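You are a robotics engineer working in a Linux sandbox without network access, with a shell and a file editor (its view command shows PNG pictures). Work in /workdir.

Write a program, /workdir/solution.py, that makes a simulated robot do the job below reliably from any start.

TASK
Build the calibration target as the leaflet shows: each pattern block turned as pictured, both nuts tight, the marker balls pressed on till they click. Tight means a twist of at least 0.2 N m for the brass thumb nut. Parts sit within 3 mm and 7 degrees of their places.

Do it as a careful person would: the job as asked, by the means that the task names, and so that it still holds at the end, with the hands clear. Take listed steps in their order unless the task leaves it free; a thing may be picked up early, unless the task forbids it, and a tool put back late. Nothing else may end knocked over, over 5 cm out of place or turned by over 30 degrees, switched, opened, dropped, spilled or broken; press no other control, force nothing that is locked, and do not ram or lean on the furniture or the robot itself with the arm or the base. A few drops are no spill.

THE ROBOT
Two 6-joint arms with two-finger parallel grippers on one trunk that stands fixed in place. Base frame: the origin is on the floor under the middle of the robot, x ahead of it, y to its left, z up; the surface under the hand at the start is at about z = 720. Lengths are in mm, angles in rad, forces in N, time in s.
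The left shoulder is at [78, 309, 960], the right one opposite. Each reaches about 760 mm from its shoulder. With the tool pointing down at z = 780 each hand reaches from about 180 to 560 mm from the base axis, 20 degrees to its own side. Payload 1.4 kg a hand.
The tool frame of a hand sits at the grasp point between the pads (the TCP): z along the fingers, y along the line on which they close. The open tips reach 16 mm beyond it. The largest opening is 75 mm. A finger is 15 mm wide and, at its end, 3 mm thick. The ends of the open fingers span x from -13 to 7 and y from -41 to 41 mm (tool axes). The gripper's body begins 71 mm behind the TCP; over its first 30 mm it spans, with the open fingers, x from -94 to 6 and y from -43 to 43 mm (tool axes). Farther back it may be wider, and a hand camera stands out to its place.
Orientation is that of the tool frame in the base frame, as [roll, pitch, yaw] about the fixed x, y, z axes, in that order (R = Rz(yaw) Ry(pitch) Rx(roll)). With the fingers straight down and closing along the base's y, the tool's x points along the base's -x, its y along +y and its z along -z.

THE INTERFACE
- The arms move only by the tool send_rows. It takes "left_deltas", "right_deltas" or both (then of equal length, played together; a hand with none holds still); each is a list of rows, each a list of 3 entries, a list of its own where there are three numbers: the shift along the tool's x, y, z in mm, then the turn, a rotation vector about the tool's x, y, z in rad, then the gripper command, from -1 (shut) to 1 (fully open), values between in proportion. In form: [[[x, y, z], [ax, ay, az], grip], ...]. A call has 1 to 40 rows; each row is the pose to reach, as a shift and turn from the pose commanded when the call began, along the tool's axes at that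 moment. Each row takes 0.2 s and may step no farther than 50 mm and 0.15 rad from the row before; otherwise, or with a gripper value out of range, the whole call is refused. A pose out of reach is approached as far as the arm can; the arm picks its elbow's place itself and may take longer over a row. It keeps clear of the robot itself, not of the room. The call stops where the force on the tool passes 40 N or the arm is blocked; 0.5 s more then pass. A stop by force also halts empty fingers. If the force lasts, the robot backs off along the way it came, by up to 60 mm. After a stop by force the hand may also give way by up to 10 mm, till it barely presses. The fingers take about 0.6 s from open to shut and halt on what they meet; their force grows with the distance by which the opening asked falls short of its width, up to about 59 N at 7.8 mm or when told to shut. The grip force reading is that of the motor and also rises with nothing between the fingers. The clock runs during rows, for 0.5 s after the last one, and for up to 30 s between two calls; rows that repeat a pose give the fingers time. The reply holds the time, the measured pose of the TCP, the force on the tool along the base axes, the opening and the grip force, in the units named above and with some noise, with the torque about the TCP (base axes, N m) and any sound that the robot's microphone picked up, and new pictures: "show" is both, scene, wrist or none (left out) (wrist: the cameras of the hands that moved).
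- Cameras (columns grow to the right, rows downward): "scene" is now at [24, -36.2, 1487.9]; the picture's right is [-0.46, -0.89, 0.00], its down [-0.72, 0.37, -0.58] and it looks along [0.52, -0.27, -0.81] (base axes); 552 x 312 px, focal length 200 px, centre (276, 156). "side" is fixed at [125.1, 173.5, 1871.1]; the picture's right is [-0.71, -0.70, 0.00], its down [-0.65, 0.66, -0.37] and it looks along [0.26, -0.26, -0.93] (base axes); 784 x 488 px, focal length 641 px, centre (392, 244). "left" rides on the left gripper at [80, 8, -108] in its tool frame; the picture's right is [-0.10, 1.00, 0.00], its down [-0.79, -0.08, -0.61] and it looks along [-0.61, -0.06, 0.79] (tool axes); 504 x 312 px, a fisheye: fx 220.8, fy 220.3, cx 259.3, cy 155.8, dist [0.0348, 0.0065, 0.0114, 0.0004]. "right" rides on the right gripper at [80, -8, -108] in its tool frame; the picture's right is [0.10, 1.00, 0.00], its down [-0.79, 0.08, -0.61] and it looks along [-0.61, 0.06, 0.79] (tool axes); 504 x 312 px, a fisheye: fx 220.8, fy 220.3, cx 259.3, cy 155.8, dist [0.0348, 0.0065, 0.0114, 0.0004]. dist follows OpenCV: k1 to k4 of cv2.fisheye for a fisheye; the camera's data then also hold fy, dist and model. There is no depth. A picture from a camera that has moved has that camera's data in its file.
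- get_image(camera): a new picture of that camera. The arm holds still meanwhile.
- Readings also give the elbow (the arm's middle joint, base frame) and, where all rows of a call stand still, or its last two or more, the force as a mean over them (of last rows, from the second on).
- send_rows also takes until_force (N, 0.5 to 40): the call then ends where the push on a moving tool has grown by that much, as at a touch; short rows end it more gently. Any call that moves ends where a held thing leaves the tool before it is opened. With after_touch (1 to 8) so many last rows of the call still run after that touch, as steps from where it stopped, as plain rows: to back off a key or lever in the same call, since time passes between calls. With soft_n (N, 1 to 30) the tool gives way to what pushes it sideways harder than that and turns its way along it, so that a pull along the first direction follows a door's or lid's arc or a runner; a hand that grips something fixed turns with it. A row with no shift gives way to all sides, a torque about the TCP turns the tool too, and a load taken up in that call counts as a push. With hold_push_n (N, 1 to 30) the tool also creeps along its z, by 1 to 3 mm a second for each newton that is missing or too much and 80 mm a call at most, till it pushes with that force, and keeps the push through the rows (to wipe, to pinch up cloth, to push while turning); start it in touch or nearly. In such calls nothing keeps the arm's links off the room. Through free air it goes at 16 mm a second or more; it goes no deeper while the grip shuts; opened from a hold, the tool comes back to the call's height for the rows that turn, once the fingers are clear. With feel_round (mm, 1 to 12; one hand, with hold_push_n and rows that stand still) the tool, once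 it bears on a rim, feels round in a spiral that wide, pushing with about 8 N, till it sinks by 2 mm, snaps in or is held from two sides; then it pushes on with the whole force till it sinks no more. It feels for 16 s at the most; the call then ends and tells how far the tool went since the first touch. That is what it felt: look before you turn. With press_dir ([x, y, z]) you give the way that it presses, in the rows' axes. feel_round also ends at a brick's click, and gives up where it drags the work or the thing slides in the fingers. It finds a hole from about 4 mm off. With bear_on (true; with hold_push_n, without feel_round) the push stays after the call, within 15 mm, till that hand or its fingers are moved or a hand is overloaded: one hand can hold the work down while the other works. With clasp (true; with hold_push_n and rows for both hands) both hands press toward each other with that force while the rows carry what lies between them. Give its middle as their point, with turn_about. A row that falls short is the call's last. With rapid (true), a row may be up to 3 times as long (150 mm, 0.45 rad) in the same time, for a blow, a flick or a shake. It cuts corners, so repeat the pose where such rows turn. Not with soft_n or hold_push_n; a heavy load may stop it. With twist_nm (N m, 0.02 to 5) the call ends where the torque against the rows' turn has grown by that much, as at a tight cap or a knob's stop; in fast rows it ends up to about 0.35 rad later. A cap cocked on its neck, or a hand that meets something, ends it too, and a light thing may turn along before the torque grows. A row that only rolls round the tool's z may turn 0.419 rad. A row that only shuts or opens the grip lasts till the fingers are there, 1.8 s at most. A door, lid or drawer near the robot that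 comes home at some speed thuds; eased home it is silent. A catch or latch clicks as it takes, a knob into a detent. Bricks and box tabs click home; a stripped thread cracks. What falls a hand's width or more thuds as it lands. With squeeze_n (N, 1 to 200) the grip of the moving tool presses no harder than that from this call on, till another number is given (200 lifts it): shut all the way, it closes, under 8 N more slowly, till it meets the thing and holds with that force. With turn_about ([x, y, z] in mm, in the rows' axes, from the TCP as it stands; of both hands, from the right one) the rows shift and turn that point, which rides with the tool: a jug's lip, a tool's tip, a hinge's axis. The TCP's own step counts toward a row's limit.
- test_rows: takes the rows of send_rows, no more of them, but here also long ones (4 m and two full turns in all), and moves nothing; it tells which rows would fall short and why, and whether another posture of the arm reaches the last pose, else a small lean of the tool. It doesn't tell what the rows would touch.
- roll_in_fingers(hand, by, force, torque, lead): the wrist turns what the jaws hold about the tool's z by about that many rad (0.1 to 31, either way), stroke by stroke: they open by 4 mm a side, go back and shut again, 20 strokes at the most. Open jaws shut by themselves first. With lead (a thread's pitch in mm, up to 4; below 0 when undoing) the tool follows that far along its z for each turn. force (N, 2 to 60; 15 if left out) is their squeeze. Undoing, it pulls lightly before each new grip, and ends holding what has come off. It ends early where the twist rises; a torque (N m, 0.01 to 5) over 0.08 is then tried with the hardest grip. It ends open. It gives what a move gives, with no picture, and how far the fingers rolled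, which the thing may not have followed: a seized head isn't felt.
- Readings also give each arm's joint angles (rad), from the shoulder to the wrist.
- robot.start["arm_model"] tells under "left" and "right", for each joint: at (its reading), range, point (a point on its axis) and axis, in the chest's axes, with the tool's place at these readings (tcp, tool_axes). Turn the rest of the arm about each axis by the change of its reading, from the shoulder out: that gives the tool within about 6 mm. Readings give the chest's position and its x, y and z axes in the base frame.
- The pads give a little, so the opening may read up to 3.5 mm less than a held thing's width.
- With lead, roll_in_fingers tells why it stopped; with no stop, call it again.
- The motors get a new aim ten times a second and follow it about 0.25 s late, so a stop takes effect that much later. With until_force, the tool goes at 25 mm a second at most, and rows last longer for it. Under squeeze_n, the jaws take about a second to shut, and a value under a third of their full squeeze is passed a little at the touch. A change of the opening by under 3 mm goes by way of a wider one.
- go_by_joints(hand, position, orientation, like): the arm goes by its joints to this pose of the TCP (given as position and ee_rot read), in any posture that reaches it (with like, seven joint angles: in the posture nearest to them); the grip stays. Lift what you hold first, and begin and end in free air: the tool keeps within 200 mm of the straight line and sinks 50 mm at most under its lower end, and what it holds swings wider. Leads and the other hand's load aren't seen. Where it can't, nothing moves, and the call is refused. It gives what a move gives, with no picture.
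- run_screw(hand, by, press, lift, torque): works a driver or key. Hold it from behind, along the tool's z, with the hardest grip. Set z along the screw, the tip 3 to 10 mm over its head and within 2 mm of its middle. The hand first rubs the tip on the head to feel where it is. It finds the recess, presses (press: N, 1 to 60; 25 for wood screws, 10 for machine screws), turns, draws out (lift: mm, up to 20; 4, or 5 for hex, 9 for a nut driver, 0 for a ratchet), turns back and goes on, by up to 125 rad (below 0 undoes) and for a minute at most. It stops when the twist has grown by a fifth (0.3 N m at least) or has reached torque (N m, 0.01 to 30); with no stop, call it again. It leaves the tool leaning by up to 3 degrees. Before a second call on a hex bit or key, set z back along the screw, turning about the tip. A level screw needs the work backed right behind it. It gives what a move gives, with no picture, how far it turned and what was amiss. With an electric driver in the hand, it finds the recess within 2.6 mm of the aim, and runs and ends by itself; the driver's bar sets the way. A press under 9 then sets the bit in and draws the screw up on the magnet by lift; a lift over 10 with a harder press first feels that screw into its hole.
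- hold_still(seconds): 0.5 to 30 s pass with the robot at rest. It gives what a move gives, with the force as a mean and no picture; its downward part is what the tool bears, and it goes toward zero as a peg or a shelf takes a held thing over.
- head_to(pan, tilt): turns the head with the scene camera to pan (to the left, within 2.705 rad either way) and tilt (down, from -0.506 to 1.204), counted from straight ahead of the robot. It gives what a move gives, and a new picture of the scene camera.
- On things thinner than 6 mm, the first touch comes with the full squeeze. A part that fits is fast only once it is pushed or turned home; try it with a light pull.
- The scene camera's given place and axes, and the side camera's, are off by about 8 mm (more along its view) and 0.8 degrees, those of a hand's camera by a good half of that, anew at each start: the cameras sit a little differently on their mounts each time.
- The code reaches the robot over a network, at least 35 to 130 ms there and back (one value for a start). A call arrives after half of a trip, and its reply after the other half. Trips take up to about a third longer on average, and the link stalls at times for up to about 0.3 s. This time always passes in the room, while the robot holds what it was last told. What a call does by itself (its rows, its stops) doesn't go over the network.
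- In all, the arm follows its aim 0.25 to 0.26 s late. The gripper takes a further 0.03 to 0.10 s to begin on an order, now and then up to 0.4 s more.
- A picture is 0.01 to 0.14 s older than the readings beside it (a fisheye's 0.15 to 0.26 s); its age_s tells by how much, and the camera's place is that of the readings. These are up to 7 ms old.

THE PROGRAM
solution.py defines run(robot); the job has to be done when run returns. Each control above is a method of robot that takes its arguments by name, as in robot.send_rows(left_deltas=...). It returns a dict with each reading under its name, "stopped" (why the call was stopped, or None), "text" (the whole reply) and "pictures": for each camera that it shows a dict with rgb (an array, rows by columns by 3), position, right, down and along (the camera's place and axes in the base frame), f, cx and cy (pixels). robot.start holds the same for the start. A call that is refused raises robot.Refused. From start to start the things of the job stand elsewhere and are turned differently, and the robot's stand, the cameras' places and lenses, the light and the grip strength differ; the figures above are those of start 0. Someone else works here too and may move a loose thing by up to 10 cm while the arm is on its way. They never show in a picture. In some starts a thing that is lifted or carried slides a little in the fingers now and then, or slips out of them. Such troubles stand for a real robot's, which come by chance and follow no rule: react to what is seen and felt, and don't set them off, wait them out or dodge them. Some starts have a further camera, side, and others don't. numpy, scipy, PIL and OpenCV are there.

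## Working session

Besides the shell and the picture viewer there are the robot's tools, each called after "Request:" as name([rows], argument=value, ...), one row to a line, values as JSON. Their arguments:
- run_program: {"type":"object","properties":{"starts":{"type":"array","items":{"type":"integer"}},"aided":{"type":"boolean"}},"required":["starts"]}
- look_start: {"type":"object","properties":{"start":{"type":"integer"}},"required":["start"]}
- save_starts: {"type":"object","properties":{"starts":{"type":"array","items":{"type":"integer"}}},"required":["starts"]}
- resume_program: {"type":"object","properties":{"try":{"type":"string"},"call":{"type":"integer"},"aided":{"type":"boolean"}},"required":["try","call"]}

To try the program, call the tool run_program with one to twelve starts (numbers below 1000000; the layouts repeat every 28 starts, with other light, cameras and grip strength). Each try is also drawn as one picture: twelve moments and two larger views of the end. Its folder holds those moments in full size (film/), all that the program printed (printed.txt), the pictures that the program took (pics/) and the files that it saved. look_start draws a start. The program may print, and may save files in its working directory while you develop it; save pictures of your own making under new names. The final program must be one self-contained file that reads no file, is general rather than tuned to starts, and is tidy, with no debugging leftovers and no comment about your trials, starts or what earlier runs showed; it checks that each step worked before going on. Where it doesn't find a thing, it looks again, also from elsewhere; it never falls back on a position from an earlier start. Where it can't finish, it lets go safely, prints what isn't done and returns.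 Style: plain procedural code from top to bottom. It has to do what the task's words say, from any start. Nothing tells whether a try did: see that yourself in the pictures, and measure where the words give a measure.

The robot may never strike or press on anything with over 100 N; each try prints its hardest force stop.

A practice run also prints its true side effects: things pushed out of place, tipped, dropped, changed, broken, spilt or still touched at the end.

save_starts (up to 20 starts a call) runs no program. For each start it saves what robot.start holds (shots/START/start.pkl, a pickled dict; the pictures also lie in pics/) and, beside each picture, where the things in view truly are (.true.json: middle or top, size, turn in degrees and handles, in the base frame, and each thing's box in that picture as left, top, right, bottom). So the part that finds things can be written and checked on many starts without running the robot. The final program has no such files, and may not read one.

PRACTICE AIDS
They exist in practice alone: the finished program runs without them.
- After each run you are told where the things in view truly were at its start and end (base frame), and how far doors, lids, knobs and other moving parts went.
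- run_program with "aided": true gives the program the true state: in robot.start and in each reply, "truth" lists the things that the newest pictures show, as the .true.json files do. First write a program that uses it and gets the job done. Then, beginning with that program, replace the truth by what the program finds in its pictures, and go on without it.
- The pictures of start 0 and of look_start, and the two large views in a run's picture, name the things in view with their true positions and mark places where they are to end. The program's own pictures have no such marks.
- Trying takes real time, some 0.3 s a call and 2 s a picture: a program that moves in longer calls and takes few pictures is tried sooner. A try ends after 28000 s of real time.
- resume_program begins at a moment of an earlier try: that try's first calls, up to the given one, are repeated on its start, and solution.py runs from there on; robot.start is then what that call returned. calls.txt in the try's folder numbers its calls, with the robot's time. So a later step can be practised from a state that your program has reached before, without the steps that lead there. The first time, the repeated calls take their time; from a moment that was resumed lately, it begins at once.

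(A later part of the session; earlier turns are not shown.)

```bash
cd /workdir && sed -n 1,420p src/j_do.py
```

```text
# ---------------------------------------------------------------- keeping track

def look_round(arm, free=True):
    """A view, with the plate and rack placed as it shows them. Only a hand that touches nothing is calibrated on."""
    view = look(arm)
    view.lacks = []
    for thing in (job.rack, job.plate):
        if norm((place_of(thing) - arm.local)[:3, 3]) < 330:
            loosen(thing, 0.3, 0.002)
            if see_landmark(view, thing, free) is False and not see_landmark(view, thing, free, slack=12):
                view.lacks.append(thing.kind)
    return view


def rely_on(view, thing):
    """Makes sure that the plate or rack is where the view was expected to show it."""
    if thing.kind in view.lacks:
        job.astray.append(thing)
        raise Setback(f"the {thing.kind} doesn't show where it was")


LOOK_ALIKES = {"block": [pose(rz(k * np.pi / 2)) for k in (1, 2, 3)], "bar": [shift(Y * 20), shift(-Y * 20)]}


def see_waiting(view, thing):
    """Checks that a part is still where it was, and gives its pose as the view shows it."""
    T = place_of(thing)
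    if thing.on is not None:
        fit = see_part(view, thing, T, SEATED)
        if not fit.good:
            rely_on(view, thing.on)
        if fit.gone:
            lose(thing, False)
            raise Setback(f"the {thing.kind} doesn't show where it was")
        return fit.pose if fit.good else T
    fit = see_part(view, thing, resting(thing, T), STANDING)
    if not fit.good:
        lose(thing, True)
        if thing.upright:
            search([view], thing, square(T, 230))
        raise Setback(f"the {thing.colour} {thing.kind} has moved")
    rivals = [see_part(view, thing, fit.pose @ change, SEATED) for change in LOOK_ALIKES.get(thing.kind, [])]
    put(thing, max([fit] + [rival for rival in rivals if rival.share > fit.share + 0.05], key=lambda fit: fit.share).pose)
    return thing.local


def see_neighbours(view, T):
    """Notices when one of the loose parts round a place has been moved."""
    for thing in loose_parts():
        was = thing.local
        if norm((was - T)[:2, 3]) < 200:
            fit = see_part(view, thing, resting(thing, was), STANDING)
            if fit.gone and search([view], thing, square(was, 140)):
                must(norm((thing.local - was)[:2, 3]) < 20, f"the {thing.colour} {thing.kind} has moved")


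def holds(arm, thing):
    return -4.5 < arm.gap - KINDS[thing.kind].width < 4


def see_load(arm, free=True):
    """Looks at the held part, which may have slid or swung in the fingers."""
    thing = arm.load
    must(holds(arm, thing), f"the {thing.kind} has slipped out")
    view = look_round(arm, free)
    prior, pads = arm.local @ thing.gripped, pads_of(arm)
    fit = see_part(view, thing, prior, HELD, pads)
    if free and fit.share < 0.85:
        swung = [pads @ pose(ry(a)) @ inv(pads) @ prior for a in (0, -0.12, 0.12, -0.24, 0.24)]
        slid = max((see_part(view, thing, T, SLID, pads) for T in swung), key=lambda fit: fit.count * fit.share)
        if slid.share > max(fit.share + 0.15, 0.6) and slid.count > fit.count + 8:
            dbg('SLID %.2f/%d %.2f/%d' % (fit.share, fit.count, slid.share, slid.count), show(inv(pads) @ slid.pose @ inv(prior) @ pads))
            fit, thing.gripped = slid, inv(arm.local) @ slid.pose
    put(thing, fit.pose if fit.good else prior, arm)
    return view


def sits(view, seat, thing):
    """Whether the view shows a part upright in a seat."""
    T = place_of(seat) @ shift(Z * KINDS[seat.kind].rest)
    fit = see_part(view, thing, T, RESTING)
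    local = inv(T) @ fit.pose
    dbg('sits', '%.2f/%d' % (fit.share, fit.count), show(local))
    return fit.good and fit.share > 0.77 and norm(local[:2, 3]) < 2 and local[2, 3] < 2 and lean_of(local) < 0.06


# ---------------------------------------------------------------- picking up and putting down

def home_in(arm, goal, aim):
    """Brings the open hand down to a grip, and anew while it is off; aim tells from a view where the tool should be."""
    bias = np.zeros(3)
    for slack in (0.8, 1.0, 1.2, 1.4, 1.6):
        come_down(arm, shift(bias) @ goal)
        miss = (aim(look_round(arm, False)) - arm.local)[:3, 3]
        dbg('grip miss', rz(-heading_of(goal)) @ miss)
        if all(np.abs(rz(-heading_of(goal)) @ miss) < slack * np.array([2.8, 3.5, 2.2])):
            return
        bias = np.clip(bias + 0.6 * miss, -5, 5)
    raise Setback("the hand doesn't get to its place")


def pads_of(arm):
    """A level frame between the pads, its y along the line on which they close."""
    return pose(rz(heading_of(arm.local)), apply(arm.local, Z * 10))


def see_between_fingers(view, thing, sizes):
    fit = see_part(view, thing, place_of(thing), sizes, pads_of(view.arm))
    return fit.pose if fit.good else place_of(thing)


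def pick_up(thing, way):
    arm, grip = way.arm, way.grip
    tool = place_of(thing) @ grip
    over = max(top_of(thing) - tool[2, 3], 0) + 30
    arm.opening = KINDS[thing.kind].width + way.play
    travel(arm, shift(Z * (over + 35)) @ tool)
    view = look_round(arm)
    T = see_waiting(view, thing)
    see_neighbours(view, T)
    glide(arm, shift(Z * over) @ T @ grip, 5)
    home_in(arm, see_waiting(look_round(arm), thing) @ grip, lambda view: see_between_fingers(view, thing, SEATED) @ grip)
    set_fingers(arm, 0, squeeze_n=200)
    must(holds(arm, thing), f"the grip missed the {thing.kind}")
    view = look_round(arm, False)
    centred = shift(-arm.local[:3, 1] * (inv(arm.local) @ place_of(thing) @ grip)[1, 3]) @ place_of(thing)
    put(thing, centred, arm)
    put(thing, see_between_fingers(view, thing, GRIPPED), arm)
    arm.load, thing.gripped, job.sounds = thing, thing.local, ""
    dbg('gripped', arm.gap, show(thing.local @ grip))
    glide(arm, shift(Z * 20) @ arm.local, 3, rest=0)


def top_of(thing):
    return apply(place_of(thing), corners_of(thing.shapes))[:, 2].max()


def let_go(arm):
    """Opens the fingers a little and lifts them off the part."""
    thing, T = arm.load, place_of(arm.load)
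    ease(arm)
    set_fingers(arm, KINDS[thing.kind].width + 8)
    put(thing, T, job.plate if gap_to(swept(*[settled(place_of(job.plate))] * 2), thing) < 0 else None)
    arm.load = None
    glide(arm, shift(Z * (top_of(thing) + 35 - arm.local[2, 3])) @ arm.local, 5)


def set_down(arm, T):
    thing = arm.load
    travel(arm, shift(Z * 40) @ T @ inv(thing.local))
    see_neighbours(see_load(arm), T)
    glide(arm, shift(-Z * 3) @ T @ inv(thing.local), 3)
    let_go(arm)
    fit = see_part(look_round(arm), thing, resting(thing, place_of(thing)), STANDING)
    put(thing, fit.pose)
    if fit.share < 0.7 or not thing.upright or lean_of(T) > 0.3:
        lose(thing, False)


def see_miss(arm, seat, free):
    """How the held part stands to a seat: the level way that it lacks, how far its ends are turned off, its height."""
    see_load(arm, free)
    goal, lever = place_of(seat) @ arm.load.spin, KINDS[seat.kind].lever
    local = inv(goal) @ place_of(arm.load)
    dbg('  at', show(inv(place_of(seat)) @ place_of(arm.load) @ inv(arm.load.spin)), np.round(job.reply[arm.name + '_wrist_force']), job.sounds)
    return Record(way=-goal[:3, :2] @ local[:2, 3], skew=max(abs(yaw_of(local)) * lever - 0.4, 0),
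                  height=local[2, 3] + lever * abs(local[2, 1]))


def press_home(arm, seat, height):
    """Pushes a part that has entered its seat down: a ball till it clicks, others till they can only drop home."""
    kind = KINDS[seat.kind]
    for _ in range(7 if seat.kind == "ball" else 4):
        if clicked() if seat.kind == "ball" else height < kind.rest + 1.5:
            return True
        sink(arm, max(height - kind.rest, 0) + 3)
        height = see_miss(arm, seat, False).height
    return clicked() if seat.kind == "ball" else height < (kind.rim + kind.rest) / 2


def over_rim(arm, seat, up):
    """The tool's pose with the held part so far above the rim of its seat."""
    return shift(Z * (KINDS[seat.kind].rim + up)) @ place_of(seat) @ arm.load.spin @ inv(arm.load.local)


def line_up(arm, seat, aside):
    """Holds the part just over its seat, so far aside. Sticking joints don't make small moves sideways,
    so the hand comes down anew until it is near enough."""
    kind, bias = KINDS[seat.kind], rz(heading_of(arm.local)) @ X
    for hops in range(12):
        come_down(arm, shift(bias + aside) @ over_rim(arm, seat, 4))
        miss = see_miss(arm, seat, True)
        if norm(miss.way + aside) + miss.skew < kind.catch + 0.15 * hops:
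            return miss
        bias += 0.4 * (miss.way + aside + Z * np.clip(kind.rim + 3.5 - miss.height, -3, 3))
    raise Setback(f"the {seat.kind} doesn't line up")


def plunge(arm, seat, miss):
    """Lowers a part that is lined up. If it lands on the rim, tells how it stands there."""
    rim = KINDS[seat.kind].rim
    for beyond in (4.5, 3, 3):
        sink(arm, max(miss.height - rim, 0) + beyond)
        miss = see_miss(arm, seat, False)
        if miss.height < rim - 3 or clicked():
            return None if press_home(arm, seat, miss.height) else miss
    return miss


def insert(arm, seat):
    """Puts the held part into a seat; tells whether it went in. The part may truly lie a little off where it is seen,
    mostly along the line of sight: each landing on the rim rules out some of these errors."""
    travel(arm, over_rim(arm, seat, 32))
    rely_on(see_load(arm), job.plate)
    errors = np.array(list(product(np.linspace(-5, 5, 41), np.linspace(-2, 2, 17), [0])))
    odds = np.exp(-norm(errors / [1.2, 0.4, 1]))
    errors = errors @ rz(heading_of(arm.local)).T
    for _ in range(8):
        landing = plunge(arm, seat, line_up(arm, seat, -errors[odds.argmax()]))
        if landing is None:
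            return True
        odds *= 1 - 0.8 * np.exp(-(norm(errors - landing.way) / KINDS[seat.kind].catch) ** 2)
        dbg('RETRY', seat.kind, -errors[odds.argmax()])
        glide(arm, shift(Z * (over_rim(arm, seat, 12) - arm.local)[2, 3]) @ arm.local, 5, rest=0)
    return False


def put_aside(arm):
    """Sets the held part down on a free spot, as it lies in the fingers now: upright if that can be done."""
    thing, around, alike = arm.load, surroundings(arm.load), KINDS[arm.load.kind].alike
    for lies in ways_to_lie(thing):
        poses = [spot.local @ pose(rz(2 * np.pi * k / alike))
                 for spot in islice(free_spots(thing, [arm.name], lies), 60) for k in range(alike)]
        costs = [effort(arm, T @ inv(thing.local), thing, T, around, [16])[0] for T in poses]
        if min(costs, default=np.inf) < np.inf:
            return set_down(arm, poses[np.argmin(costs)])
    raise Setback(f"no place to put the {thing.kind} down")


def take(thing, move):
    """Begins a planned move."""
    tool = place_of(thing) @ move.pick.grip; dbg('MOVE', thing.kind, thing.colour, move.pick.arm.name, round(move.cost, 2), 'tilt', round(np.degrees(np.arctan2(-tool[2, 0], -tool[2, 2]))), show(place_of(thing))[[0, 1, 5]], '->', show(place_of(move.goal))[[0, 1, 2]], 'clock', job.reply['clock'], 'cpu', round(time.process_time()))
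    thing.goal, thing.spin = move.goal, move.drop.grip @ inv(move.pick.grip)
    pick_up(thing, move.pick)


def deliver(arm):
    """Takes the held part to where it was bound, or puts it aside if it doesn't go there."""
    thing, goal = arm.load, arm.load.goal
    if goal is None:
        put_aside(arm)
    elif goal.on is None:
        thing.goal = None
        set_down(arm, goal.local @ thing.spin)
    elif insert(arm, goal):
        let_go(arm)
        if not (clicked() if thing.kind == "ball" else sits(look_round(arm), goal, thing)):
            lose(thing, False)
            raise Setback(f"the {thing.kind} doesn't sit right")
        put(thing, place_of(goal), job.plate)
        goal.filled = goal.part is thing
    else:
        thing.goal = None
        raise Setback(f"the {thing.kind} doesn't go in")


def back_off(arm):
    """Frees a hand after a setback and lifts it, with what it still holds."""
    if arm.load and not holds(arm, arm.load):
        lose(arm.load, False)
        arm.load = None
    if not arm.load and arm.opening == 0:
        set_fingers(arm, arm.gap + 10)
    if not arm.parked:
        follow(arm, climb(arm, arm.local, 0, np.clip(900 - arm.local[2, 3], 5, 60)))


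def persist(step, *arguments):
    """Repeats a step until it says that it is done."""
    setbacks = 0
    for _ in range(30):
        try:
            while job.astray:
                regain(job.astray[-1])
                job.astray.pop()
            for arm in job.arms.values():
                if arm.load:
                    deliver(arm)
            if step(*arguments):
                return
        except Setback as why:
            print("setback:", why)
            dbg('SETBACK', why)
            for arm in job.arms.values():
                back_off(arm)
            setbacks += 1
            if setbacks == PATIENCE:
                break
    raise Setback("too many setbacks")


PATIENCE = 8


# ---------------------------------------------------------------- the leaflet's steps

def pulled(arm, T, force):
    """The pose to command so that the soft arm, at T, pulls with a force."""
    q = joints_for(arm, T)
    return forward(arm.name, q + slopes(lambda x: true_pose(arm.name, x, job.errors)[:3, 3], q).T @ force / JOINT_STIFFNESS)


def rake(thing, plan):
    """Draws a part over the table to where it can be gripped."""
    arm, turned = plan.arm, place_of(thing)[:3, :3]
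    arm.opening = 50.0
    dbg('RAKE', thing.kind, arm.name, plan.cost, show(place_of(thing)), plan.way, joints_for(arm, place_of(thing) @ plan.grip))
    travel(arm, shift(Z * 50) @ place_of(thing) @ plan.grip)
    for up in (22, 8):
        tool = pose(turned, see_waiting(look_round(arm), thing)[:3, 3]) @ plan.grip
        dbg('rake at', show(inv(tool) @ arm.local))
        glide(arm, shift(Z * up) @ tool, 4)
    before, n = place_of(thing), int(norm(plan.way) / 4)
    force = plan.way / norm(plan.way) - 2.5 * Z
    send(arm, [pulled(arm, tool, force * share) for share in eased(8)] + [pulled(arm, tool, force)] * 2)
    dbg('rake on', (arm.local - tool)[:3, 3], look(arm) and 0)
    send(arm, [pulled(arm, shift(plan.way * share) @ tool, force) for share in [*eased(n), 1, 1]])
    dbg('rake end', (arm.local - tool)[:3, 3], look(arm) and 0)
    ease(arm)
    put(thing, shift(plan.way) @ before)
    glide(arm, shift(Z * 60) @ arm.local, 5)
    lose(thing, True)
    if search([look_round(arm)], thing, square(before, 160)):
        must(norm((place_of(thing) - before)[:2, 3]) > 15, f"the {thing.kind} didn't come along")


def pull_plate(now, goal):
    """Slides the plate toward the goal by the rib between two pockets."""
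    way, around, options = (goal - now)[:3, 3], surroundings(job.plate), []
    dbg('PULL', show(now), show(goal))
    for arm, y, tilt in product(job.arms.values(), (-23, 23), (0.2, 0.3, 0.45, 0.6, 0.72)):
        grip = tool_pose([-62, y, DECK + 1.5], 0, tilt) @ shift([-6, 0, -17])
        lever = abs(np.cross([-62, y, 0], way)[2]) / norm(way)
        cost = sum(strain(arm, T @ grip) + crowding(around, T @ grip, 32) for T in (now, goal))
        options.append((cost + 8 * (tilt - 0.3) ** 2 + lever / 100, arm, grip))
    cost, arm, grip = min(options, key=lambda option: option[0])
    must(cost < np.inf, "no way to grip the plate")
    arm.opening = 32.0
    travel(arm, shift(Z * 55) @ now @ grip)
    view = look_round(arm)
    rely_on(view, job.plate)
    see_neighbours(view, goal)
    glide(arm, shift(Z * 24) @ place_of(job.plate) @ grip, 4)
    rely_on(look_round(arm), job.plate)
    home_in(arm, place_of(job.plate) @ grip, lambda _: place_of(job.plate) @ grip)
    set_fingers(arm, 0, squeeze_n=200)
    dbg('rib', arm.gap, show(inv(place_of(job.plate) @ grip) @ arm.local))
    must(9 < arm.gap < 15, "the grip missed the plate's rib")
    start, force = arm.local, 12 * way / norm(way)
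    path = [shift(way * share) @ start for share in np.linspace(0, 1, int(norm(way) / 5) + 2)]
    path = path[:1] * 4 + [T for T in path if apply(pulled(arm, T, force), HAND_CLOUD)[:, 0].min() > 172]
    shares = [0.25, 0.5, 0.75] + [1] * (len(path) + 1) + [0.75, 0.5, 0.25, 0]
    send(arm, [pulled(arm, T, force * share) for T, share in zip(path + path[-1:] * 8, shares)])
    job.pulls += 1
    note_landmark(job.plate, arm.local @ inv(start) @ now, 8, 0.06)
    ease(arm)
    set_fingers(arm, 32)
    glide(arm, shift(Z * 80) @ arm.local)
    rely_on(look_round(arm), job.plate)


def place_plate(goal):
    """Brings the plate within easy reach, having cleared its way."""
    now = settled(place_of(job.plate))
    if norm((goal - now)[:3, 3]) < 14 + 9 * job.pulls:
        return True
    for seat in job.seats:
        thing = seat.part
        if thing.local is None and thing.last is not None:
            find_again(seat)
        if any(thing is other for other in in_the_way(now, goal)):
            around = surroundings(thing)
            there = grips(thing, goal @ seat.local, surroundings(*job.things), seating=True)
            move = plan_detour(thing, grips(thing, place_of(thing), around), there, around, [swept(now, goal, 14)])
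            if move.cost < np.inf:
                take(thing, move)
                return False
    pull_plate(now, goal)
    return False


def seat_part(seat):
    thing = seat.part
    if not seat.filled and thing.local is None:
        find_again(seat)
    if seat.filled:
        return True
    T, move = place_of(thing), plan_move(thing, seat)
    far = thing.upright and T[2, 3] < TABLE + 6 and thing.kind in ("block", "nut", "level", "bar") \
        and min(reach_of(hand, T) for hand in SIDE) > 480
    raking = plan_rake(thing) if far and (move.cost == np.inf or move.pick.cost > 1.4) else IMPOSSIBLE
    if raking.cost < (np.inf if move.cost == np.inf else -0.5):
        rake(thing, raking)
    elif move.cost < np.inf:
        take(thing, move)
    else:
        lose(thing, True)
        raise Setback(f"no way to grip the {seat.kind}")
    return False


def twist_on(arm):
    return job.reply[arm.name + "_torque"][2]


def turn_hand(arm, seat, headings, heights, pace):
    n = int(max(abs(headings[1] - headings[0]) / pace, abs(heights[1] - heights[0]) / 2.5)) + 2
    return [joints_for(arm, nut_grip(seat, *step)) for step in np.linspace(*zip(headings, heights), n)]
```

```bash
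cd /workdir && sed -n 420,490p src/j_do.py; cat src/e_arm.py; cat src/c_kit.py
```

```text
    return [joints_for(arm, nut_grip(seat, *step)) for step in np.linspace(*zip(headings, heights), n)]


def tighten(seat):
    """Runs a nut down with a light grip, stroke by stroke, and tries after each whether a hard grip meets resistance."""
    arm, first, last = widest_stroke(seat)
    must(first - last > 1.0, "no room to turn the nut")
    arm.opening, heading, idle, twists = 42.0, first, [], [0]
    travel(arm, nut_grip(seat, first, 45))
    rely_on(look_round(arm), job.plate)
    glide(arm, nut_grip(seat, first, 18), 4)
    for _ in range(int(70 / (first - last - 0.4))):
        view = look_round(arm)
        rely_on(view, job.plate)
        fit = see_part(view, seat.part, place_of(seat) @ shift(Z * 2), RESTING)
        height = (inv(place_of(seat)) @ fit.pose)[2, 3]
        dbg('nut height', round(height, 1))
        if max(twists) > 0.33 and height < 1.3:
            glide(arm, shift(Z * 35) @ arm.local, 5)
            return True
        back = turn_hand(arm, seat, (heading, first), (18, 18), 0.135) + turn_hand(arm, seat, (first, first), (18, 7), 1)
        must(follow(arm, back), "the hand was stopped")
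        set_fingers(arm, 0, squeeze_n=22)
        must(holds(arm, seat.part), "the grip missed the nut")
        heading = last + 0.5
        must(follow(arm, turn_hand(arm, seat, (first, heading), (5, 5), 0.12)), "the hand was stopped")
        idle.append(twist_on(arm))
        set_fingers(arm, 0, squeeze_n=200)
        twists = []
        for turn in (0.15, 0.07, 0.07, 0.07, 0.07, 0.07):
            follow(arm, turn_hand(arm, seat, (heading, heading - turn), (5, 5), 0.05))
            heading -= turn
            twists.append(twist_on(arm) - min(np.median(idle), 0.1))
            if not 0.12 < twists[-1] < 0.42:
                break
        dbg('stroke', idle[-1], np.round(twists, 2).tolist(), arm.gap, show(inv(nut_grip(seat, heading, 5)) @ arm.local))
        ease(arm)
        set_fingers(arm, 42)
    return False


def build():
    """Goes through the leaflet."""
    find_kit()
    job.seats = leaflet_steps()
    persist(place_plate, work_place(job.seats))
    for seat in job.seats:
        persist(seat_part, seat)
        if seat.kind == "nut":
            persist(tighten, seat)
        seat.done = True


def run(robot):
    set_up(robot)
    try:
        build()
    except (Setback, robot.Refused) as why:
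        print("stopped:", why)
        print("not done:", ", ".join(f"{seat.colour} {seat.kind}" for seat in job.seats if not seat.done) or "everything")
    for arm in job.arms.values():
        try:
            if arm.load:
                put_aside(arm)
        except (Setback, robot.Refused) as why:
            print("while letting go:", why)
        park(arm)
# ---------------------------------------------------------------- where the hands truly are

CAMERA_MOUNT = {"left": [80.2, 7.73, -107.3, -0.4965, -0.547, 1.6014],
                "right": [79.47, -8.01, -106.97, -0.5337, -0.4834, 1.4151]}
ARM_ERRORS = [0.015, 0.02, 0.03, 0.05, 0.05, 0.05, 0.02, 0.02, 0.03, 2, 2, 2, 0.01, 0.01, 0.01]
SLOT = {"left": slice(0, 15), "right": slice(15, 30), "plate": slice(30, 33), "rack": slice(33, 36)}
ARM_BOARD = box("black", 0, 0, 850, 895, 360, 850)
JOINT_PLAY = np.array([0.004, 0.001, 0.001, 0.002, 0.003, 0.003])
JOINT_LAG = np.array([0.004, 0.011, 0.006, 0.005, 0.0055, 0.005])
JOINT_STIFFNESS = np.array([80e3, 80e3, 80e3, 10e3, 10e3, 10e3])


def true_pose(hand, q, errors):
    """The tool's pose at joint readings q, given the joints' offsets, their sag and the tool's own offset."""
    e = errors[SLOT[hand]]
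    wrist = np.sin(q[1] + q[2] + q[3])
    elbow = np.sin(q[1] + q[2] - FOREARM_BEND) + 0.3 * wrist
    sag = np.r_[0, e[6:9] * [(elbow + 1.6 * np.sin(q[1])) / 2, elbow, wrist], 0, 0]
    return forward(hand, q + e[:6] + sag) @ twist(e[9:])


def joints_for(arm, T):
    """The joint readings at which the tool truly is at T."""
    goal = backward(arm.name, T)
    q = goal.copy()
    if room_to_move(goal) > 0:
        for _ in range(2):
            q += goal - backward(arm.name, true_pose(arm.name, q, job.errors))
    return q


def place_of(thing):
    return thing.local if thing.on is None else place_of(thing.on) @ thing.local


def put(thing, T, on=None):
    """Notes that a thing is at T and moves with what it is on."""
    thing.on, thing.local = on, T if on is None else inv(place_of(on)) @ T


def take_readings(reply):
    job.reply = reply
    for arm in job.arms.values():
        R = Rotation.from_euler("xyz", reply[arm.name + "_ee_rot"]).as_matrix()
        arm.joints = backward(arm.name, pose(R, reply[arm.name + "_position"]))
        arm.local = true_pose(arm.name, arm.joints, job.errors)
        arm.gap = reply[arm.name + "_finger_gap"]


def listen(reply):
    job.sounds += str(reply.get("heard") or "")
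    return reply


def set_up(robot):
    job.robot, job.things, job.keep_off = robot, [], [(np.eye(4), [ARM_BOARD])]
    job.seats, job.astray, job.sounds, job.pulls = [], [], "", 0
    job.errors, job.doubt = np.zeros(36), np.diag(np.r_[ARM_ERRORS, ARM_ERRORS, np.zeros(6)] ** 2)
    job.arms = {hand: Record(name=hand, on=None, mount=twist(CAMERA_MOUNT[hand]), opening=75.0,
                             load=None, parked=False, in_step=True, lead=np.zeros(6)) for hand in SIDE}
    take_readings(robot.start)
    for arm in job.arms.values():
        arm.command = forward(arm.name, arm.joints)


# ---------------------------------------------------------------- moving

def between(A, B, share):
    turn = untwist(inv(A) @ B)
    return A @ twist(turn * share)


def relax(arm):
    """After a call that ended early, makes the measured pose the commanded one."""
    reply, arm.command = job.reply, forward(arm.name, arm.joints)
    try:
        take_readings(job.robot.go_by_joints(hand=arm.name, position=list(reply[arm.name + "_position"]),
                                             orientation=list(reply[arm.name + "_ee_rot"]),
                                             like=list(reply[arm.name + "_joint angles"])))
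        arm.in_step = True
    except job.robot.Refused:
        arm.in_step = False
    dbg('RELAX', arm.in_step, show(inv(arm.command) @ forward(arm.name, arm.joints)))


def send(arm, commands, **options):
    """Plays commanded poses as rows of a fifth of a second; too long a step is split up."""
    poses, last = [], arm.command
    for T in commands:
        step = untwist(inv(last) @ T)
        n = int(max(norm(step[:3]) / 48, norm(step[3:]) / 0.14)) + 1
        poses += [between(last, T, (k + 1) / n) for k in range(n)]
        last = T
    for first in range(0, len(poses), 40):
        steps = [untwist(inv(arm.command) @ T) for T in poses[first:first + 40]]
        rows = [[v[:3].tolist(), v[3:].tolist(), arm.opening / 37.5 - 1] for v in steps]
        take_readings(listen(job.robot.send_rows(**{arm.name + "_deltas": rows}, **options)))
        arm.command = poses[first:first + 40][-1]
        if job.reply["stopped"] or "out of reach" in job.reply["text"]:
            relax(arm)
            return False
    if not arm.in_step:
        relax(arm)
    return True


def follow(arm, postures, rest=3):
    """Runs through postures, leading each joint by the angle that its friction holds it back."""
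    rows, anchor = [], arm.joints.copy()
    for q in postures:
        moved = np.abs(q - anchor) > 0.0007
        arm.lead = np.where(moved, np.sign(q - anchor), arm.lead)
        anchor = np.where(moved, q, anchor)
        rows.append(forward(arm.name, q + arm.lead * JOINT_LAG))
    return send(arm, rows + rows[-1:] * rest)


def line(arm, A, B, step):
    """Postures for a straight move, about a step apart."""
    way = untwist(inv(A) @ B)
    n = int(max(norm(way[:3]), 300 * norm(way[3:])) / step) + 1
    return [joints_for(arm, between(A, B, (k + 1) / n)) for k in range(n)]


def glide(arm, T, step=10.0, rest=3):
    must(follow(arm, line(arm, arm.local, T, step), rest), f"the {arm.name} hand was stopped")


def come_down(arm, T):
    """Lowers the tool to T while it rights itself a little, so that each joint always arrives from the same side."""
    lean = twist(np.r_[0, 0, 0, rz(bearing(arm.name, T[:3, 3])) @ X * 0.04])
    above = pose((lean @ T)[:3, :3], T[:3, 3] + Z * 20)
    must(follow(arm, line(arm, arm.local, above, 6) + line(arm, above, T, 3.5)), f"the {arm.name} hand was stopped")


def sink(arm, depth):
    """A small move straight down that keeps the command's lead over the joints."""
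    commands = [shift(-Z * down) @ arm.command for down in np.linspace(0, depth, int(depth / 2) + 2)[1:]]
    must(send(arm, commands + commands[-1:] * 3), f"the {arm.name} hand was stopped")


def ease(arm):
    """Stops pressing."""
    send(arm, [forward(arm.name, arm.joints)])


def set_fingers(arm, opening, **options):
    arm.opening = float(np.clip(opening, 0, 75))
    send(arm, [arm.command], **options)


# ---------------------------------------------------------------- the kit, as the leaflet shows it

DECK = 14.0
PATTERNS = {"green": "111100100", "white": "010010111", "orange": "111100111",
            "purple": "001111001", "yellow": "001011111"}
POCKETS = [(-58.0, 92.0 - 46 * k) for k in range(5)]
SOCKETS = [("blue", 44.0, 104.0), ("red", 66.0, 60.0), ("black", 46.0, 16.0),
           ("red", 42.0, -66.0), ("blue", 66.0, -106.0)]
RING = (62.0, -28.0)
STUDS = [(-8.0, 88.0), (-8.0, -88.0)]
STUD_TOP = 40.0
SHAFT = {"black": 105.0, "blue": 80.0, "red": 55.0}
PIN = 7.0
RACK_PITCH, RACK_ROW, RACK_TOP = 53.0, 32.0, 10.0

# width: across the grip; grip: the height at which it is held; sides: ways to grip it, seen from above;
# alike: turns in which it looks the same; lever: how far out a wrong turn tells;
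# rim: how far above its seat it enters; catch: from how far aside it does so;
# rest: how far above its seat it comes to rest by itself.
KINDS = {
    "bar": Record(width=22.0, grip=11.5, sides=2, alike=2, lever=88.0, rim=26.0, catch=1.8, rest=0.0),
    "nut": Record(width=24.5, grip=13.0, sides=24, alike=24, lever=0.0, rim=12.5, catch=1.0, rest=5.0),
    "block": Record(width=31.5, grip=21.0, sides=4, alike=1, lever=16.0, rim=8.0, catch=1.1, rest=0.0),
    "level": Record(width=25.5, grip=16.5, sides=24, alike=24, lever=0.0, rim=6.0, catch=1.1, rest=0.0),
    "post": Record(width=12.0, grip=43.0, sides=24, alike=24, lever=0.0, rim=21.0, catch=1.6, rest=0.0),
    "ball": Record(width=21.0, grip=18.0, sides=24, alike=24, lever=0.0, rim=7.0, catch=1.6, rest=0.0),
}


def leaflet_steps():
    """Every part's seat on the plate, in the leaflet's order. Posts go in toward the rack, balls from low to high."""
    rack = apply(inv(place_of(job.plate)), place_of(job.rack)[:3, 3])
    far_first = sorted(SOCKETS, key=lambda socket: -norm(rack[:2] - socket[1:]))
    low_first = sorted(far_first, key=lambda socket: SHAFT[socket[0]])
    seats = [("bar", "white", STUDS[0][0], 0, 0)] + [("nut", "brass", x, y, 14) for x, y in STUDS]
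    seats += [("block", colour, x, y, 0) for colour, (x, y) in zip(PATTERNS, POCKETS)] + [("level", "lime", *RING, 0)]
    seats += [("post", colour, x, y, 0) for colour, x, y in far_first]
    seats += [("ball", "pearl", x, y, SHAFT[colour]) for colour, x, y in low_first]
    return [Record(kind=kind, colour=colour, on=job.plate, local=shift([x, y, DECK + z]), part=None,
                   filled=False, done=False)
            for kind, colour, x, y, z in seats]


def plate_shapes():
    shapes = [box("plate", 0, 0, 0, DECK, 170, 250), tube("black", *RING, DECK, DECK + 6, 34, 27.3)]
    for (x, y), s in product(POCKETS, (-18, 18)):
        shapes += [box("black", x + s, y, DECK, DECK + 8, 3, 39), box("black", x, y + s, DECK, DECK + 8, 33, 3)]
    shapes += [tube("black", x, y, DECK, DECK + 21, 21, 12.8) for _, x, y in SOCKETS]
    return shapes + [tube("plate", x, y, DECK, STUD_TOP, 6) for x, y in STUDS]


def rack_shapes():
    holders = [tube("wood", RACK_ROW, k * RACK_PITCH, RACK_TOP, RACK_TOP + 17, 23) for k in range(-2, 3)]
    return [box("wood", 0, 0, 0, RACK_TOP, 114, 260)] + holders


def part_shapes(kind, colour):
    if kind == "bar":
        stripes = [box("black", 0, 20 * k, 14, 14.2, 16, 10) for k in range(-3, 4)]
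        holes = [tube("black", 0, y, 14, 14.02, 7.4) for _, y in STUDS]
        return [box(colour, 0, 0, 0, 14, 22, 204)] + stripes + holes
    if kind == "block":
        cells = [box("black", (1 - k // 3) * 7.8, (1 - k % 3) * 7.8, 24, 24.2, 7.81, 7.81)
                 for k in range(9) if PATTERNS[colour][k] == "1"]
        return [box(colour, 0, 0, 0, 24, 31.4, 31.4)] + cells
    if kind == "nut":
        return [tube(colour, 0, 0, 4.3, 14.5, 24.8), tube(colour, 0, 0, 0, 4.3, 14), tube("black", 0, 0, -0.02, 14.52, 6.6)]
    if kind == "level":
        return [tube(colour, 0, 0, 0, 16, 25.5)]
    if kind == "post":
        return [tube(colour, 0, 0, 0, SHAFT[colour], 11.4), tube("plate", 0, 0, SHAFT[colour], SHAFT[colour] + PIN, 4.5)]
    return [sphere(colour, 0, 0, 18, 22), tube("black", 0, 0, 0, 10.5, 15.5)]


def finger_shapes(side):
    """One finger, in the tool's axes from the middle of its pad."""
    tip = [(-7.2, 0, 14.7), (-7.2, 2.6, 14.7), (4.7, 0, 17.5), (6, 0, 16.7), (6, 2.6, 16.7)]
    knuckle = [(6, 0, -10.6), (6, 7.5, -10.6), (-28.7, 0.8, -10.6), (-28.7, 7.5, -10.6)]
    root = [(6, 25.9, -55.5), (6, 2.5, -68), (6, 26, -68), (-77, 2.5, -68), (-77, 26, -68)]
    return [solid("black", np.array(corners) * [1, side, 1]) for corners in (tip + knuckle, knuckle + root)]


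MARKS = {"level": [tube("white", 0, 0, 16.3, 16.32, 6.2)]}
FINGERS = {side: finger_shapes(side) for side in (-1, 1)}
LEAFLET = [box("white", 250 + high / 4, 0, 0, high, 280, 420) for high in range(40, 321, 40)]
HAND = [box("black", -44, 0, -200, -71, 100, 86), box("black", 40, 0, -140, -112, 80, 24),
        box("black", 86, 0, -130, -99, 30, 40)]


def finger_bodies(T, gap):
    return [(T @ shift(Y * side * gap / 2), shapes) for side, shapes in FINGERS.items()]
```

```bash
cd /workdir && cat src/h_plan.py
```

```text
# ---------------------------------------------------------------- keeping clear

GRID_CORNER, GRID_SIZE = np.array([100, -750]), np.array([850, 1500])


def relief(bodies, margin):
    """Heights of the bodies on a 1 mm grid, each body widened by the margin."""
    heights = np.full(GRID_SIZE, TABLE, np.float32)
    hulls = [apply(T, part.centre + part.corners) for T, shapes in bodies + job.keep_off for part in shapes]
    for corners in sorted(hulls, key=lambda corners: corners[:, 2].max()):
        outline = cv2.convexHull((corners[:, :2] - GRID_CORNER).round().astype(np.int32)[:, ::-1].copy())
        cv2.fillConvexPoly(heights, outline, corners[:, 2].max())
        cv2.polylines(heights, [outline], True, corners[:, 2].max(), 2 * margin)
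    return heights


def clearances(heights, P):
    cells = np.clip((P[..., :2] - GRID_CORNER).round().astype(int), 0, GRID_SIZE - 1)
    return P[..., 2] - heights[cells[..., 0], cells[..., 1]]


def headroom(heights, T, points):
    """How far the points of a body at T are above a relief at the least."""
    return clearances(heights, apply(T, points)).min()


def cloud(shapes, step):
    """The shapes' corners, and points about a step apart on the lines between them."""
    points = [part.centre + np.linspace(a, b, int(norm(b - a) / step) + 2)
              for part in shapes for a, b in combinations(part.corners, 2)]
    points = np.concatenate(points)
    return np.r_[corners_of(shapes), points[np.unique((points / step).round(), axis=0, return_index=True)[1]]]


FINGER_CLOUD, HAND_CLOUD = cloud(FINGERS[1], 9), cloud(HAND, 22)


def finger_cloud(opening):
    finger = FINGER_CLOUD + Y * opening / 2
    return np.r_[finger, finger * [1, -1, 1]]


def eased(n):
    return (1 - np.cos(np.pi * np.arange(1, n + 1) / n)) / 2


def reachable_joints(arm, T):
    return np.clip(joints_for(arm, T), JOINT_LOW + 0.04, JOINT_HIGH - 0.04)


def climb(arm, T, start, end):
    """Postures for a straight move between two heights above T."""
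    n = int(abs(end - start) / 9) + 2 if abs(end - start) > 1 else 0
    return [reachable_joints(arm, shift(Z * (start + (end - start) * s)) @ T) for s in eased(n)]


def route(arm, goal):
    """Postures that lead up, across and down to the goal, as low as the things in between allow."""
    start, heights = arm.local, np.maximum(relief(bodies_but(arm.load), 18), TABLE + 14)
    points = np.r_[finger_cloud(max(arm.gap, arm.opening)), HAND_CLOUD]
    if arm.load:
        points = np.r_[points, apply(arm.load.local, cloud(arm.load.shapes, 12))]
    for level in np.arange(min(start[2, 3], goal[2, 3], 1000), 1001, 8):
        up, down = max(level - start[2, 3], 0), max(level - goal[2, 3], 0)
        A, B = shift(Z * up) @ start, shift(Z * down) @ goal
        a, b = reachable_joints(arm, A), reachable_joints(arm, B)
        n = int(max(norm((B - A)[:3, 3]) / 24, np.abs(b - a).max() / 0.08)) + 3
        across = [a + (b - a) * s for s in eased(n)]
        if all(headroom(heights, true_pose(arm.name, q, job.errors), points) > 16 for q in [a] + across):
            break
    return climb(arm, start, 0, up) + across + climb(arm, goal, down, 0)


def travel(arm, goal):
    for other in job.arms.values():
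        if other is not arm:
            park(other)
    arm.parked = False
    must(follow(arm, route(arm, goal), rest=4), f"the {arm.name} arm was stopped")


def lookout(arm, reach, height, inward, turn, tilt):
    """A tool pose given from the arm's shoulder; angles count toward the other arm."""
    s = -SIDE[arm.name]
    return tool_pose(shoulder(arm.name) + rz(s * inward) @ [reach, 0, height - 960], s * (inward + turn), tilt)


def park(arm):
    if not arm.parked:
        arm.parked = follow(arm, route(arm, lookout(arm, 255, 950, -0.1, 0.3, 0.1)))


# ---------------------------------------------------------------- choosing grips

TILT_STEP = np.pi / 22
IMPOSSIBLE = Record(cost=np.inf)


def grip_points(kind, colour):
    """Where a part may be held: a frame on it, how far beyond the TCP that lies, a surcharge,
    and whether the hold is true enough for putting the part into a seat."""
    point = Z * KINDS[kind].grip
    if kind == "post":
        heights = sorted({max(SHAFT[colour] - 45, point[2]), SHAFT[colour] - 12})
        return [(shift(Z * z), 10, 0.002 * z, True) for z in heights] + [(shift(Z * heights[0]), 16, 1.5, True)]
    points = [(shift(point), 10, 0.0, True), (shift(point), 13, 1.0, True)]
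    if kind == "bar":
        points += [(shift(point + X * x), 10, 0.7, True) for x in (-40, 40)]
        points += [(pose(rx(cant), point + Z), 10, 0.2, False) for cant in (-0.25, 0.25)]
    elif kind == "ball":
        points += [(pose(rx(cant), point), 10, 2.0, False) for cant in (-0.6, -0.3, 0.3, 0.6)]
    else:
        points += [(shift(2 * part_shapes(kind, colour)[0].centre - point - Z), 10, 1.5, False)]
    return points


@cache
def holds_on(kind, colour, seating):
    """Every hold on a part: a key that like holds share, a surcharge, and the tool's pose in the part's frame."""
    sides, alike, holds = KINDS[kind].sides, KINDS[kind].alike, []
    for n, ((frame, depth, surcharge, true), step) in enumerate(product(grip_points(kind, colour), range(44))):
        grip = frame @ tool_pose([0, 0, 0], 0, step * TILT_STEP) @ shift(-Z * depth)
        holds += [((n, side % (sides // alike)), surcharge, pose(rz(np.pi / 2 + 2 * np.pi * side / sides)) @ grip)
                  for side in range(sides) if true or not seating]
    keys, surcharges, poses = zip(*holds)
    return keys, np.array(surcharges), np.array(poses)


def strain(arm, T):
    """A cost that grows toward the joints' ends and toward a straight elbow."""
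    q = joints_for(arm, T)
    room, bend = min((q - JOINT_LOW).min(), (JOINT_HIGH - q).min()), q[2] - FOREARM_BEND
    return 0.004 / room ** 2 + 0.15 / bend ** 3 if room > 0.055 and bend > 0.3 else np.inf


def surroundings(*left_out):
    return {margin: relief(bodies_but(*left_out), margin) for margin in (2, 7, 15)}


def crowding(around, T, opening):
    """A cost for the hand being near other things."""
    fingers = finger_cloud(opening)
    if headroom(around[2], T, fingers) < 0.5 or headroom(around[7], T, HAND_CLOUD) < 4:
        return np.inf
    return 0.25 * (headroom(around[7], T, fingers) < 0.5) + 0.25 * (headroom(around[15], T, HAND_CLOUD) < 14)


def effort(arm, tool, thing, T, around, plays):
    """The cost of holding a thing that is at T, and the play by which the jaws then open."""
    kind, cost = KINDS[thing.kind], strain(arm, tool)
    if cost == np.inf:
        return cost, 0
    sight = np.linspace((tool @ arm.mount)[:3, 3], T[:3, 3] + Z * (kind.rim + 4), 30)[:-6]
    cost += 0.5 * (headroom(around[2], np.eye(4), sight) < 0)
    return min((cost + crowding(around, tool, kind.width + play) + 0.08 * (plays[0] - play), play) for play in plays)


def grips(thing, T, around, seating=False):
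    """The ways to hold a thing that is at T: the cheapest one for each arm and key."""
    keys, surcharges, poses = holds_on(thing.kind, thing.colour, seating)
    tools, ways, plays = T @ poses, {}, [8] if seating else [16, 9]
    tilt, cant = np.arctan2(-tools[:, 2, 0], -tools[:, 2, 2]), tools[:, 2, 1]
    for arm in job.arms.values():
        askew = wrap(heading_of(tools.transpose(1, 2, 0)) - bearing(arm.name, T[:3, 3]))
        costs = surcharges + (tilt - 0.25) ** 2 + 0.04 * askew ** 2 + 10 * cant ** 2
        usable = np.flatnonzero((np.abs(askew) < 2.2) & (np.abs(cant) < (0.3 if thing.upright else 0.55)) & (tilt > -0.8) & (tilt < 1.05))
        for k in usable[np.argsort(costs[usable])]:
            best = ways.get((arm.name, keys[k]), IMPOSSIBLE).cost
            if costs[k] < best:
                cost, play = effort(arm, tools[k], thing, T, around, plays)
                if costs[k] + cost < best:
                    ways[arm.name, keys[k]] = Record(cost=costs[k] + cost, arm=arm, grip=poses[k], play=play)
    return ways


def best_move(here, there, care):
    """The cheapest hold that works at both ends; care is the weight of the second end."""
    moves = [Record(cost=0.6 * here[key].cost + care * there[key].cost, pick=here[key], drop=there[key])
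             for key in here if key in there]
    return min(moves, key=lambda move: move.cost, default=IMPOSSIBLE)


def ways_to_lie(thing):
    """A part's poses on a spot of the table, in up to three groups: upright, on its side, upside down."""
    corners, middle = corners_of(thing.shapes), thing.shapes[0].centre
    sides = [ry(np.pi / 2) @ rz(k * np.pi / 2) for k in range(4 if thing.kind == "block" else 1)]
    groups = [[np.eye(3)], sides, [ry(np.pi)]][:{"bar": 1, "post": 2, "ball": 2}.get(thing.kind, 3)]
    return [[pose(R, -np.r_[R[:2] @ middle, (corners @ R[2]).min()]) for R in group] for group in groups]


def free_spots(thing, hands, lies, reserved=()):
    """Places with room round them on the part of the table that the kit covers, the handiest first."""
    spots = np.array(list(product(range(260, 600, 25), np.arange(*job.kit_span, 25), [TABLE])))
    awkward = sum(np.abs(norm((spots - shoulder(hand))[:, :2]) - 380) for hand in hands)
    spots = spots[np.argsort(norm(spots - place_of(thing)[:3, 3]) + 3 * awkward)]
    yaws = np.arange(0, 2 * np.pi / (KINDS[thing.kind].alike if abs(lies[0][2, 2]) > 0.5 else 1) - 0.01, np.pi / 6)
    for margin in (26, 12) if thing.upright else (70, 45, 26, 12):
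        heights = relief(bodies_but(thing) + list(reserved), margin)
        for (x, y, _), yaw, lie in product(spots, yaws, lies):
            T = on_table(x, y, yaw) @ lie
            if all(250 < reach_of(hand, T) < 540 for hand in hands) \
                    and headroom(heights, T, thing.footprint) > -0.5 and on_known_table(apply(T, thing.footprint)):
                yield Record(on=None, local=T)


def on_known_table(P):
    return P[:, 0].min() > 230 and job.kit_span[0] < P[:, 1].min() and P[:, 1].max() < job.kit_span[1]


def stations(thing, hands, lies, reserved):
    """Some places where a part may wait: empty sockets for an upright post, else spots on the table."""
    upright = lean_of(lies[0]) < 0.3
    if thing.kind == "post" and upright:
        return [seat for seat in job.seats if seat.kind == "post" and not seat.filled]
    teams = [[hand] for hand in SIDE if hand in hands] + [list(SIDE)]
    count = 144 // KINDS[thing.kind].sides if upright else 48
    return [spot for team in teams for spot in islice(free_spots(thing, team, lies, reserved), count)]


def plan_detour(thing, here, there, around, reserved=()):
    """A move to a place from which the thing's seat is reached well. A part that can't be stood up at once
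    is laid so that the next move can bring it nearer to upright."""
    best = IMPOSSIBLE
    for lies in ways_to_lie(thing) if here else []:
        onward = {}
        for goal in stations(thing, {hand for hand, _ in here}, lies, reserved):
            ways = grips(thing, place_of(goal), around)
            move, rest = best_move(here, ways, 0.6), min(best_move(ways, there, 1.5).cost, 100)
            cost = move.cost + rest + norm((place_of(goal) - place_of(thing))[:3, 3]) / 2000
            if cost < best.cost:
                best = Record(cost=cost, pick=move.pick, drop=move.drop, goal=goal)
            for key, way in ways.items():
                onward[key] = Record(cost=min(way.cost + rest, onward.get(key, IMPOSSIBLE).cost))
        if best.cost < np.inf:
            break
        there = onward
    return best


def plan_move(thing, seat):
    """The move that takes a thing to its seat, or else to a place where it can be gripped anew."""
    around = surroundings(thing)
    here, there = grips(thing, place_of(thing), around), grips(thing, place_of(seat), around, seating=True)
    if not thing.upright and thing.kind != "post":
        return plan_detour(thing, here, there, around)
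    move = Record(**vars(best_move(here, there, 1.5)), goal=seat)
    if here and there and move.cost > 0.6 * cheapest(here) + 1.5 * cheapest(there) + 0.7:
        detour = plan_detour(thing, here, there, around)
        if detour.cost + 0.4 < move.cost:
            return detour
    return move


def cheapest(ways):
    return min((way.cost for way in ways.values()), default=np.inf)


def plan_rake(thing):
    """How a hand that lies on its side can draw a far part nearer, with its lower fingertip on the part's far edge."""
    T, around, best = place_of(thing), surroundings(thing), IMPOSSIBLE
    corners = apply(T, corners_of(thing.shapes))
    middle, top = (corners.min(0) + corners.max(0)) / 2, corners[:, 2].max()
    walls = ConvexHull(corners[:, :2] - middle[:2]).equations
    for arm, turn in product(job.arms.values(), np.linspace(-0.75, 0.75, 11)):
        heading = bearing(arm.name, middle) + turn
        out = rz(heading) @ X
        extent = 1 / (walls[:, :2] @ out[:2] / -walls[:, 2]).max()
        lane = [headroom(around[2 if far < 40 else 7], shift(-out * far) @ T, thing.footprint) > -4
                for far in range(10, 121, 10)]
        way = -out * 10 * (lane + [False]).index(False)
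        for side, tilt, overlap in product((-1, 1), (0.9, 1.0, 1.1, 1.2), (12, 6, 0)) if norm(way) >= 30 else []:
            tool = tool_pose([*(middle + out * (extent + overlap))[:2], top], heading, tilt) \
                @ pose(rz(side * np.pi / 2)) @ shift([0, side * 27.5, -16])
            cost = sum(strain(arm, P) + crowding(around, P, 50) for P in (tool, shift(way) @ tool))
            cost += extent / 10 + tilt + turn ** 2 - overlap / 8 - norm(way) / 30
            if cost < best.cost:
                best = Record(cost=cost, arm=arm, grip=inv(T) @ tool, way=way)
    return best


# ---------------------------------------------------------------- choosing where to work

def swept(A, B, margin=0):
    """The ground that the plate covers on its way from A to B, as a body."""
    corners = corners_of(job.plate.shapes[:1])
    corners += np.sign(corners) * [margin, margin, 0]
    return np.eye(4), [solid("plate", np.r_[apply(A, corners), apply(B, corners)])]


def loose_parts():
    return [t for t in job.things if t.kind in KINDS and t.on is None and t.local is not None]


def gap_to(body, thing):
    """Roughly, the distance over the table between a convex body and a thing."""
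    part = body[1][0]
    walls = part.planes[np.abs(part.planes[:, 2]) < 0.1]
    P = apply(inv(body[0]) @ place_of(thing), thing.footprint) - part.centre
    return (P @ walls[:, :3].T + walls[:, 3]).max(1).min()


def in_the_way(A, B):
    """The loose parts that the plate would meet or crowd on its way from A to B."""
    way, end = swept(A, B), swept(B, B)
    return [part for part in loose_parts() if gap_to(way, part) < 12 or gap_to(end, part) < 24]


def reach_of(hand, T):
    return norm((T[:3, 3] - shoulder(hand))[:2])


def share_out(seats, plate_pose):
    """Gives each seat a part so that one arm reaches both as easily as can be; returns the cost."""
    parts = [t for t in job.things if t.kind in KINDS]
    costs = np.full((len(seats), len(parts)), 1e6)
    for (i, seat), (j, part) in product(enumerate(seats), enumerate(parts)):
        if (seat.kind, seat.colour) == (part.kind, part.colour):
            ends = [plate_pose @ seat.local] + ([place_of(part)] if part.local is not None else [])
            costs[i, j] = min(sum(np.exp((reach_of(hand, T) - 620) / 45) for T in ends) for hand in SIDE)
    rows, columns = linear_sum_assignment(costs)
    for i, j in zip(rows, columns):
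        seats[i].part = parts[j]
    return costs[rows, columns].sum()


def work_place(seats):
    """Where the plate should lie so that the arms reach all seats and can turn the nuts from straight above."""
    now, options = settled(place_of(job.plate)), []
    for x, y in product(range(425, 500, 15), range(-180, 181, 15)):
        T = on_table(x, y, yaw_of(now))
        cost = sum(np.exp((min(reach_of(hand, T @ shift([*stud, 0])) for hand in SIDE) - 435) / 15) for stud in STUDS)
        if cost < 20:
            way = swept(now, T)
            cost += share_out(seats, T) + 0.7 * len(in_the_way(now, T))
            cost += 0.5 * max(min(gap_to(swept(now, now), job.rack), 20) - gap_to(way, job.rack), 0)
            cost += 0.04 * max(50 - gap_to(swept(T, T), job.rack), 0) + 0.004 * norm((T - now)[:3, 3])
            options.append((cost, T))
    T = min(options, key=lambda option: option[0])[1]
    share_out(seats, T)
    return T


def widest_stroke(seat):
    """The arm that can turn a nut farthest in one go, and the headings from which and to which it turns."""
    around, best = surroundings(seat.part), (None, 0, 0)
    for arm in job.arms.values():
        first = None
        for heading in bearing(arm.name, place_of(seat)[:3, 3]) + np.arange(1.8, -1.81, -0.1):
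            T = nut_grip(seat, heading, 5)
            free = room_to_move(joints_for(arm, T)) > 0.08 and crowding(around, T, 42) == 0
            first = (heading if first is None else first) if free else None
            if free and first - heading > best[1] - best[2]:
                best = arm, first, heading
    return best


def nut_grip(seat, heading, height):
    """The upright tool with its fingertips so high above the nut's seat."""
    return tool_pose(place_of(seat)[:3, 3] + Z * height, heading, 0) @ shift([1.5, 0, -17])
```

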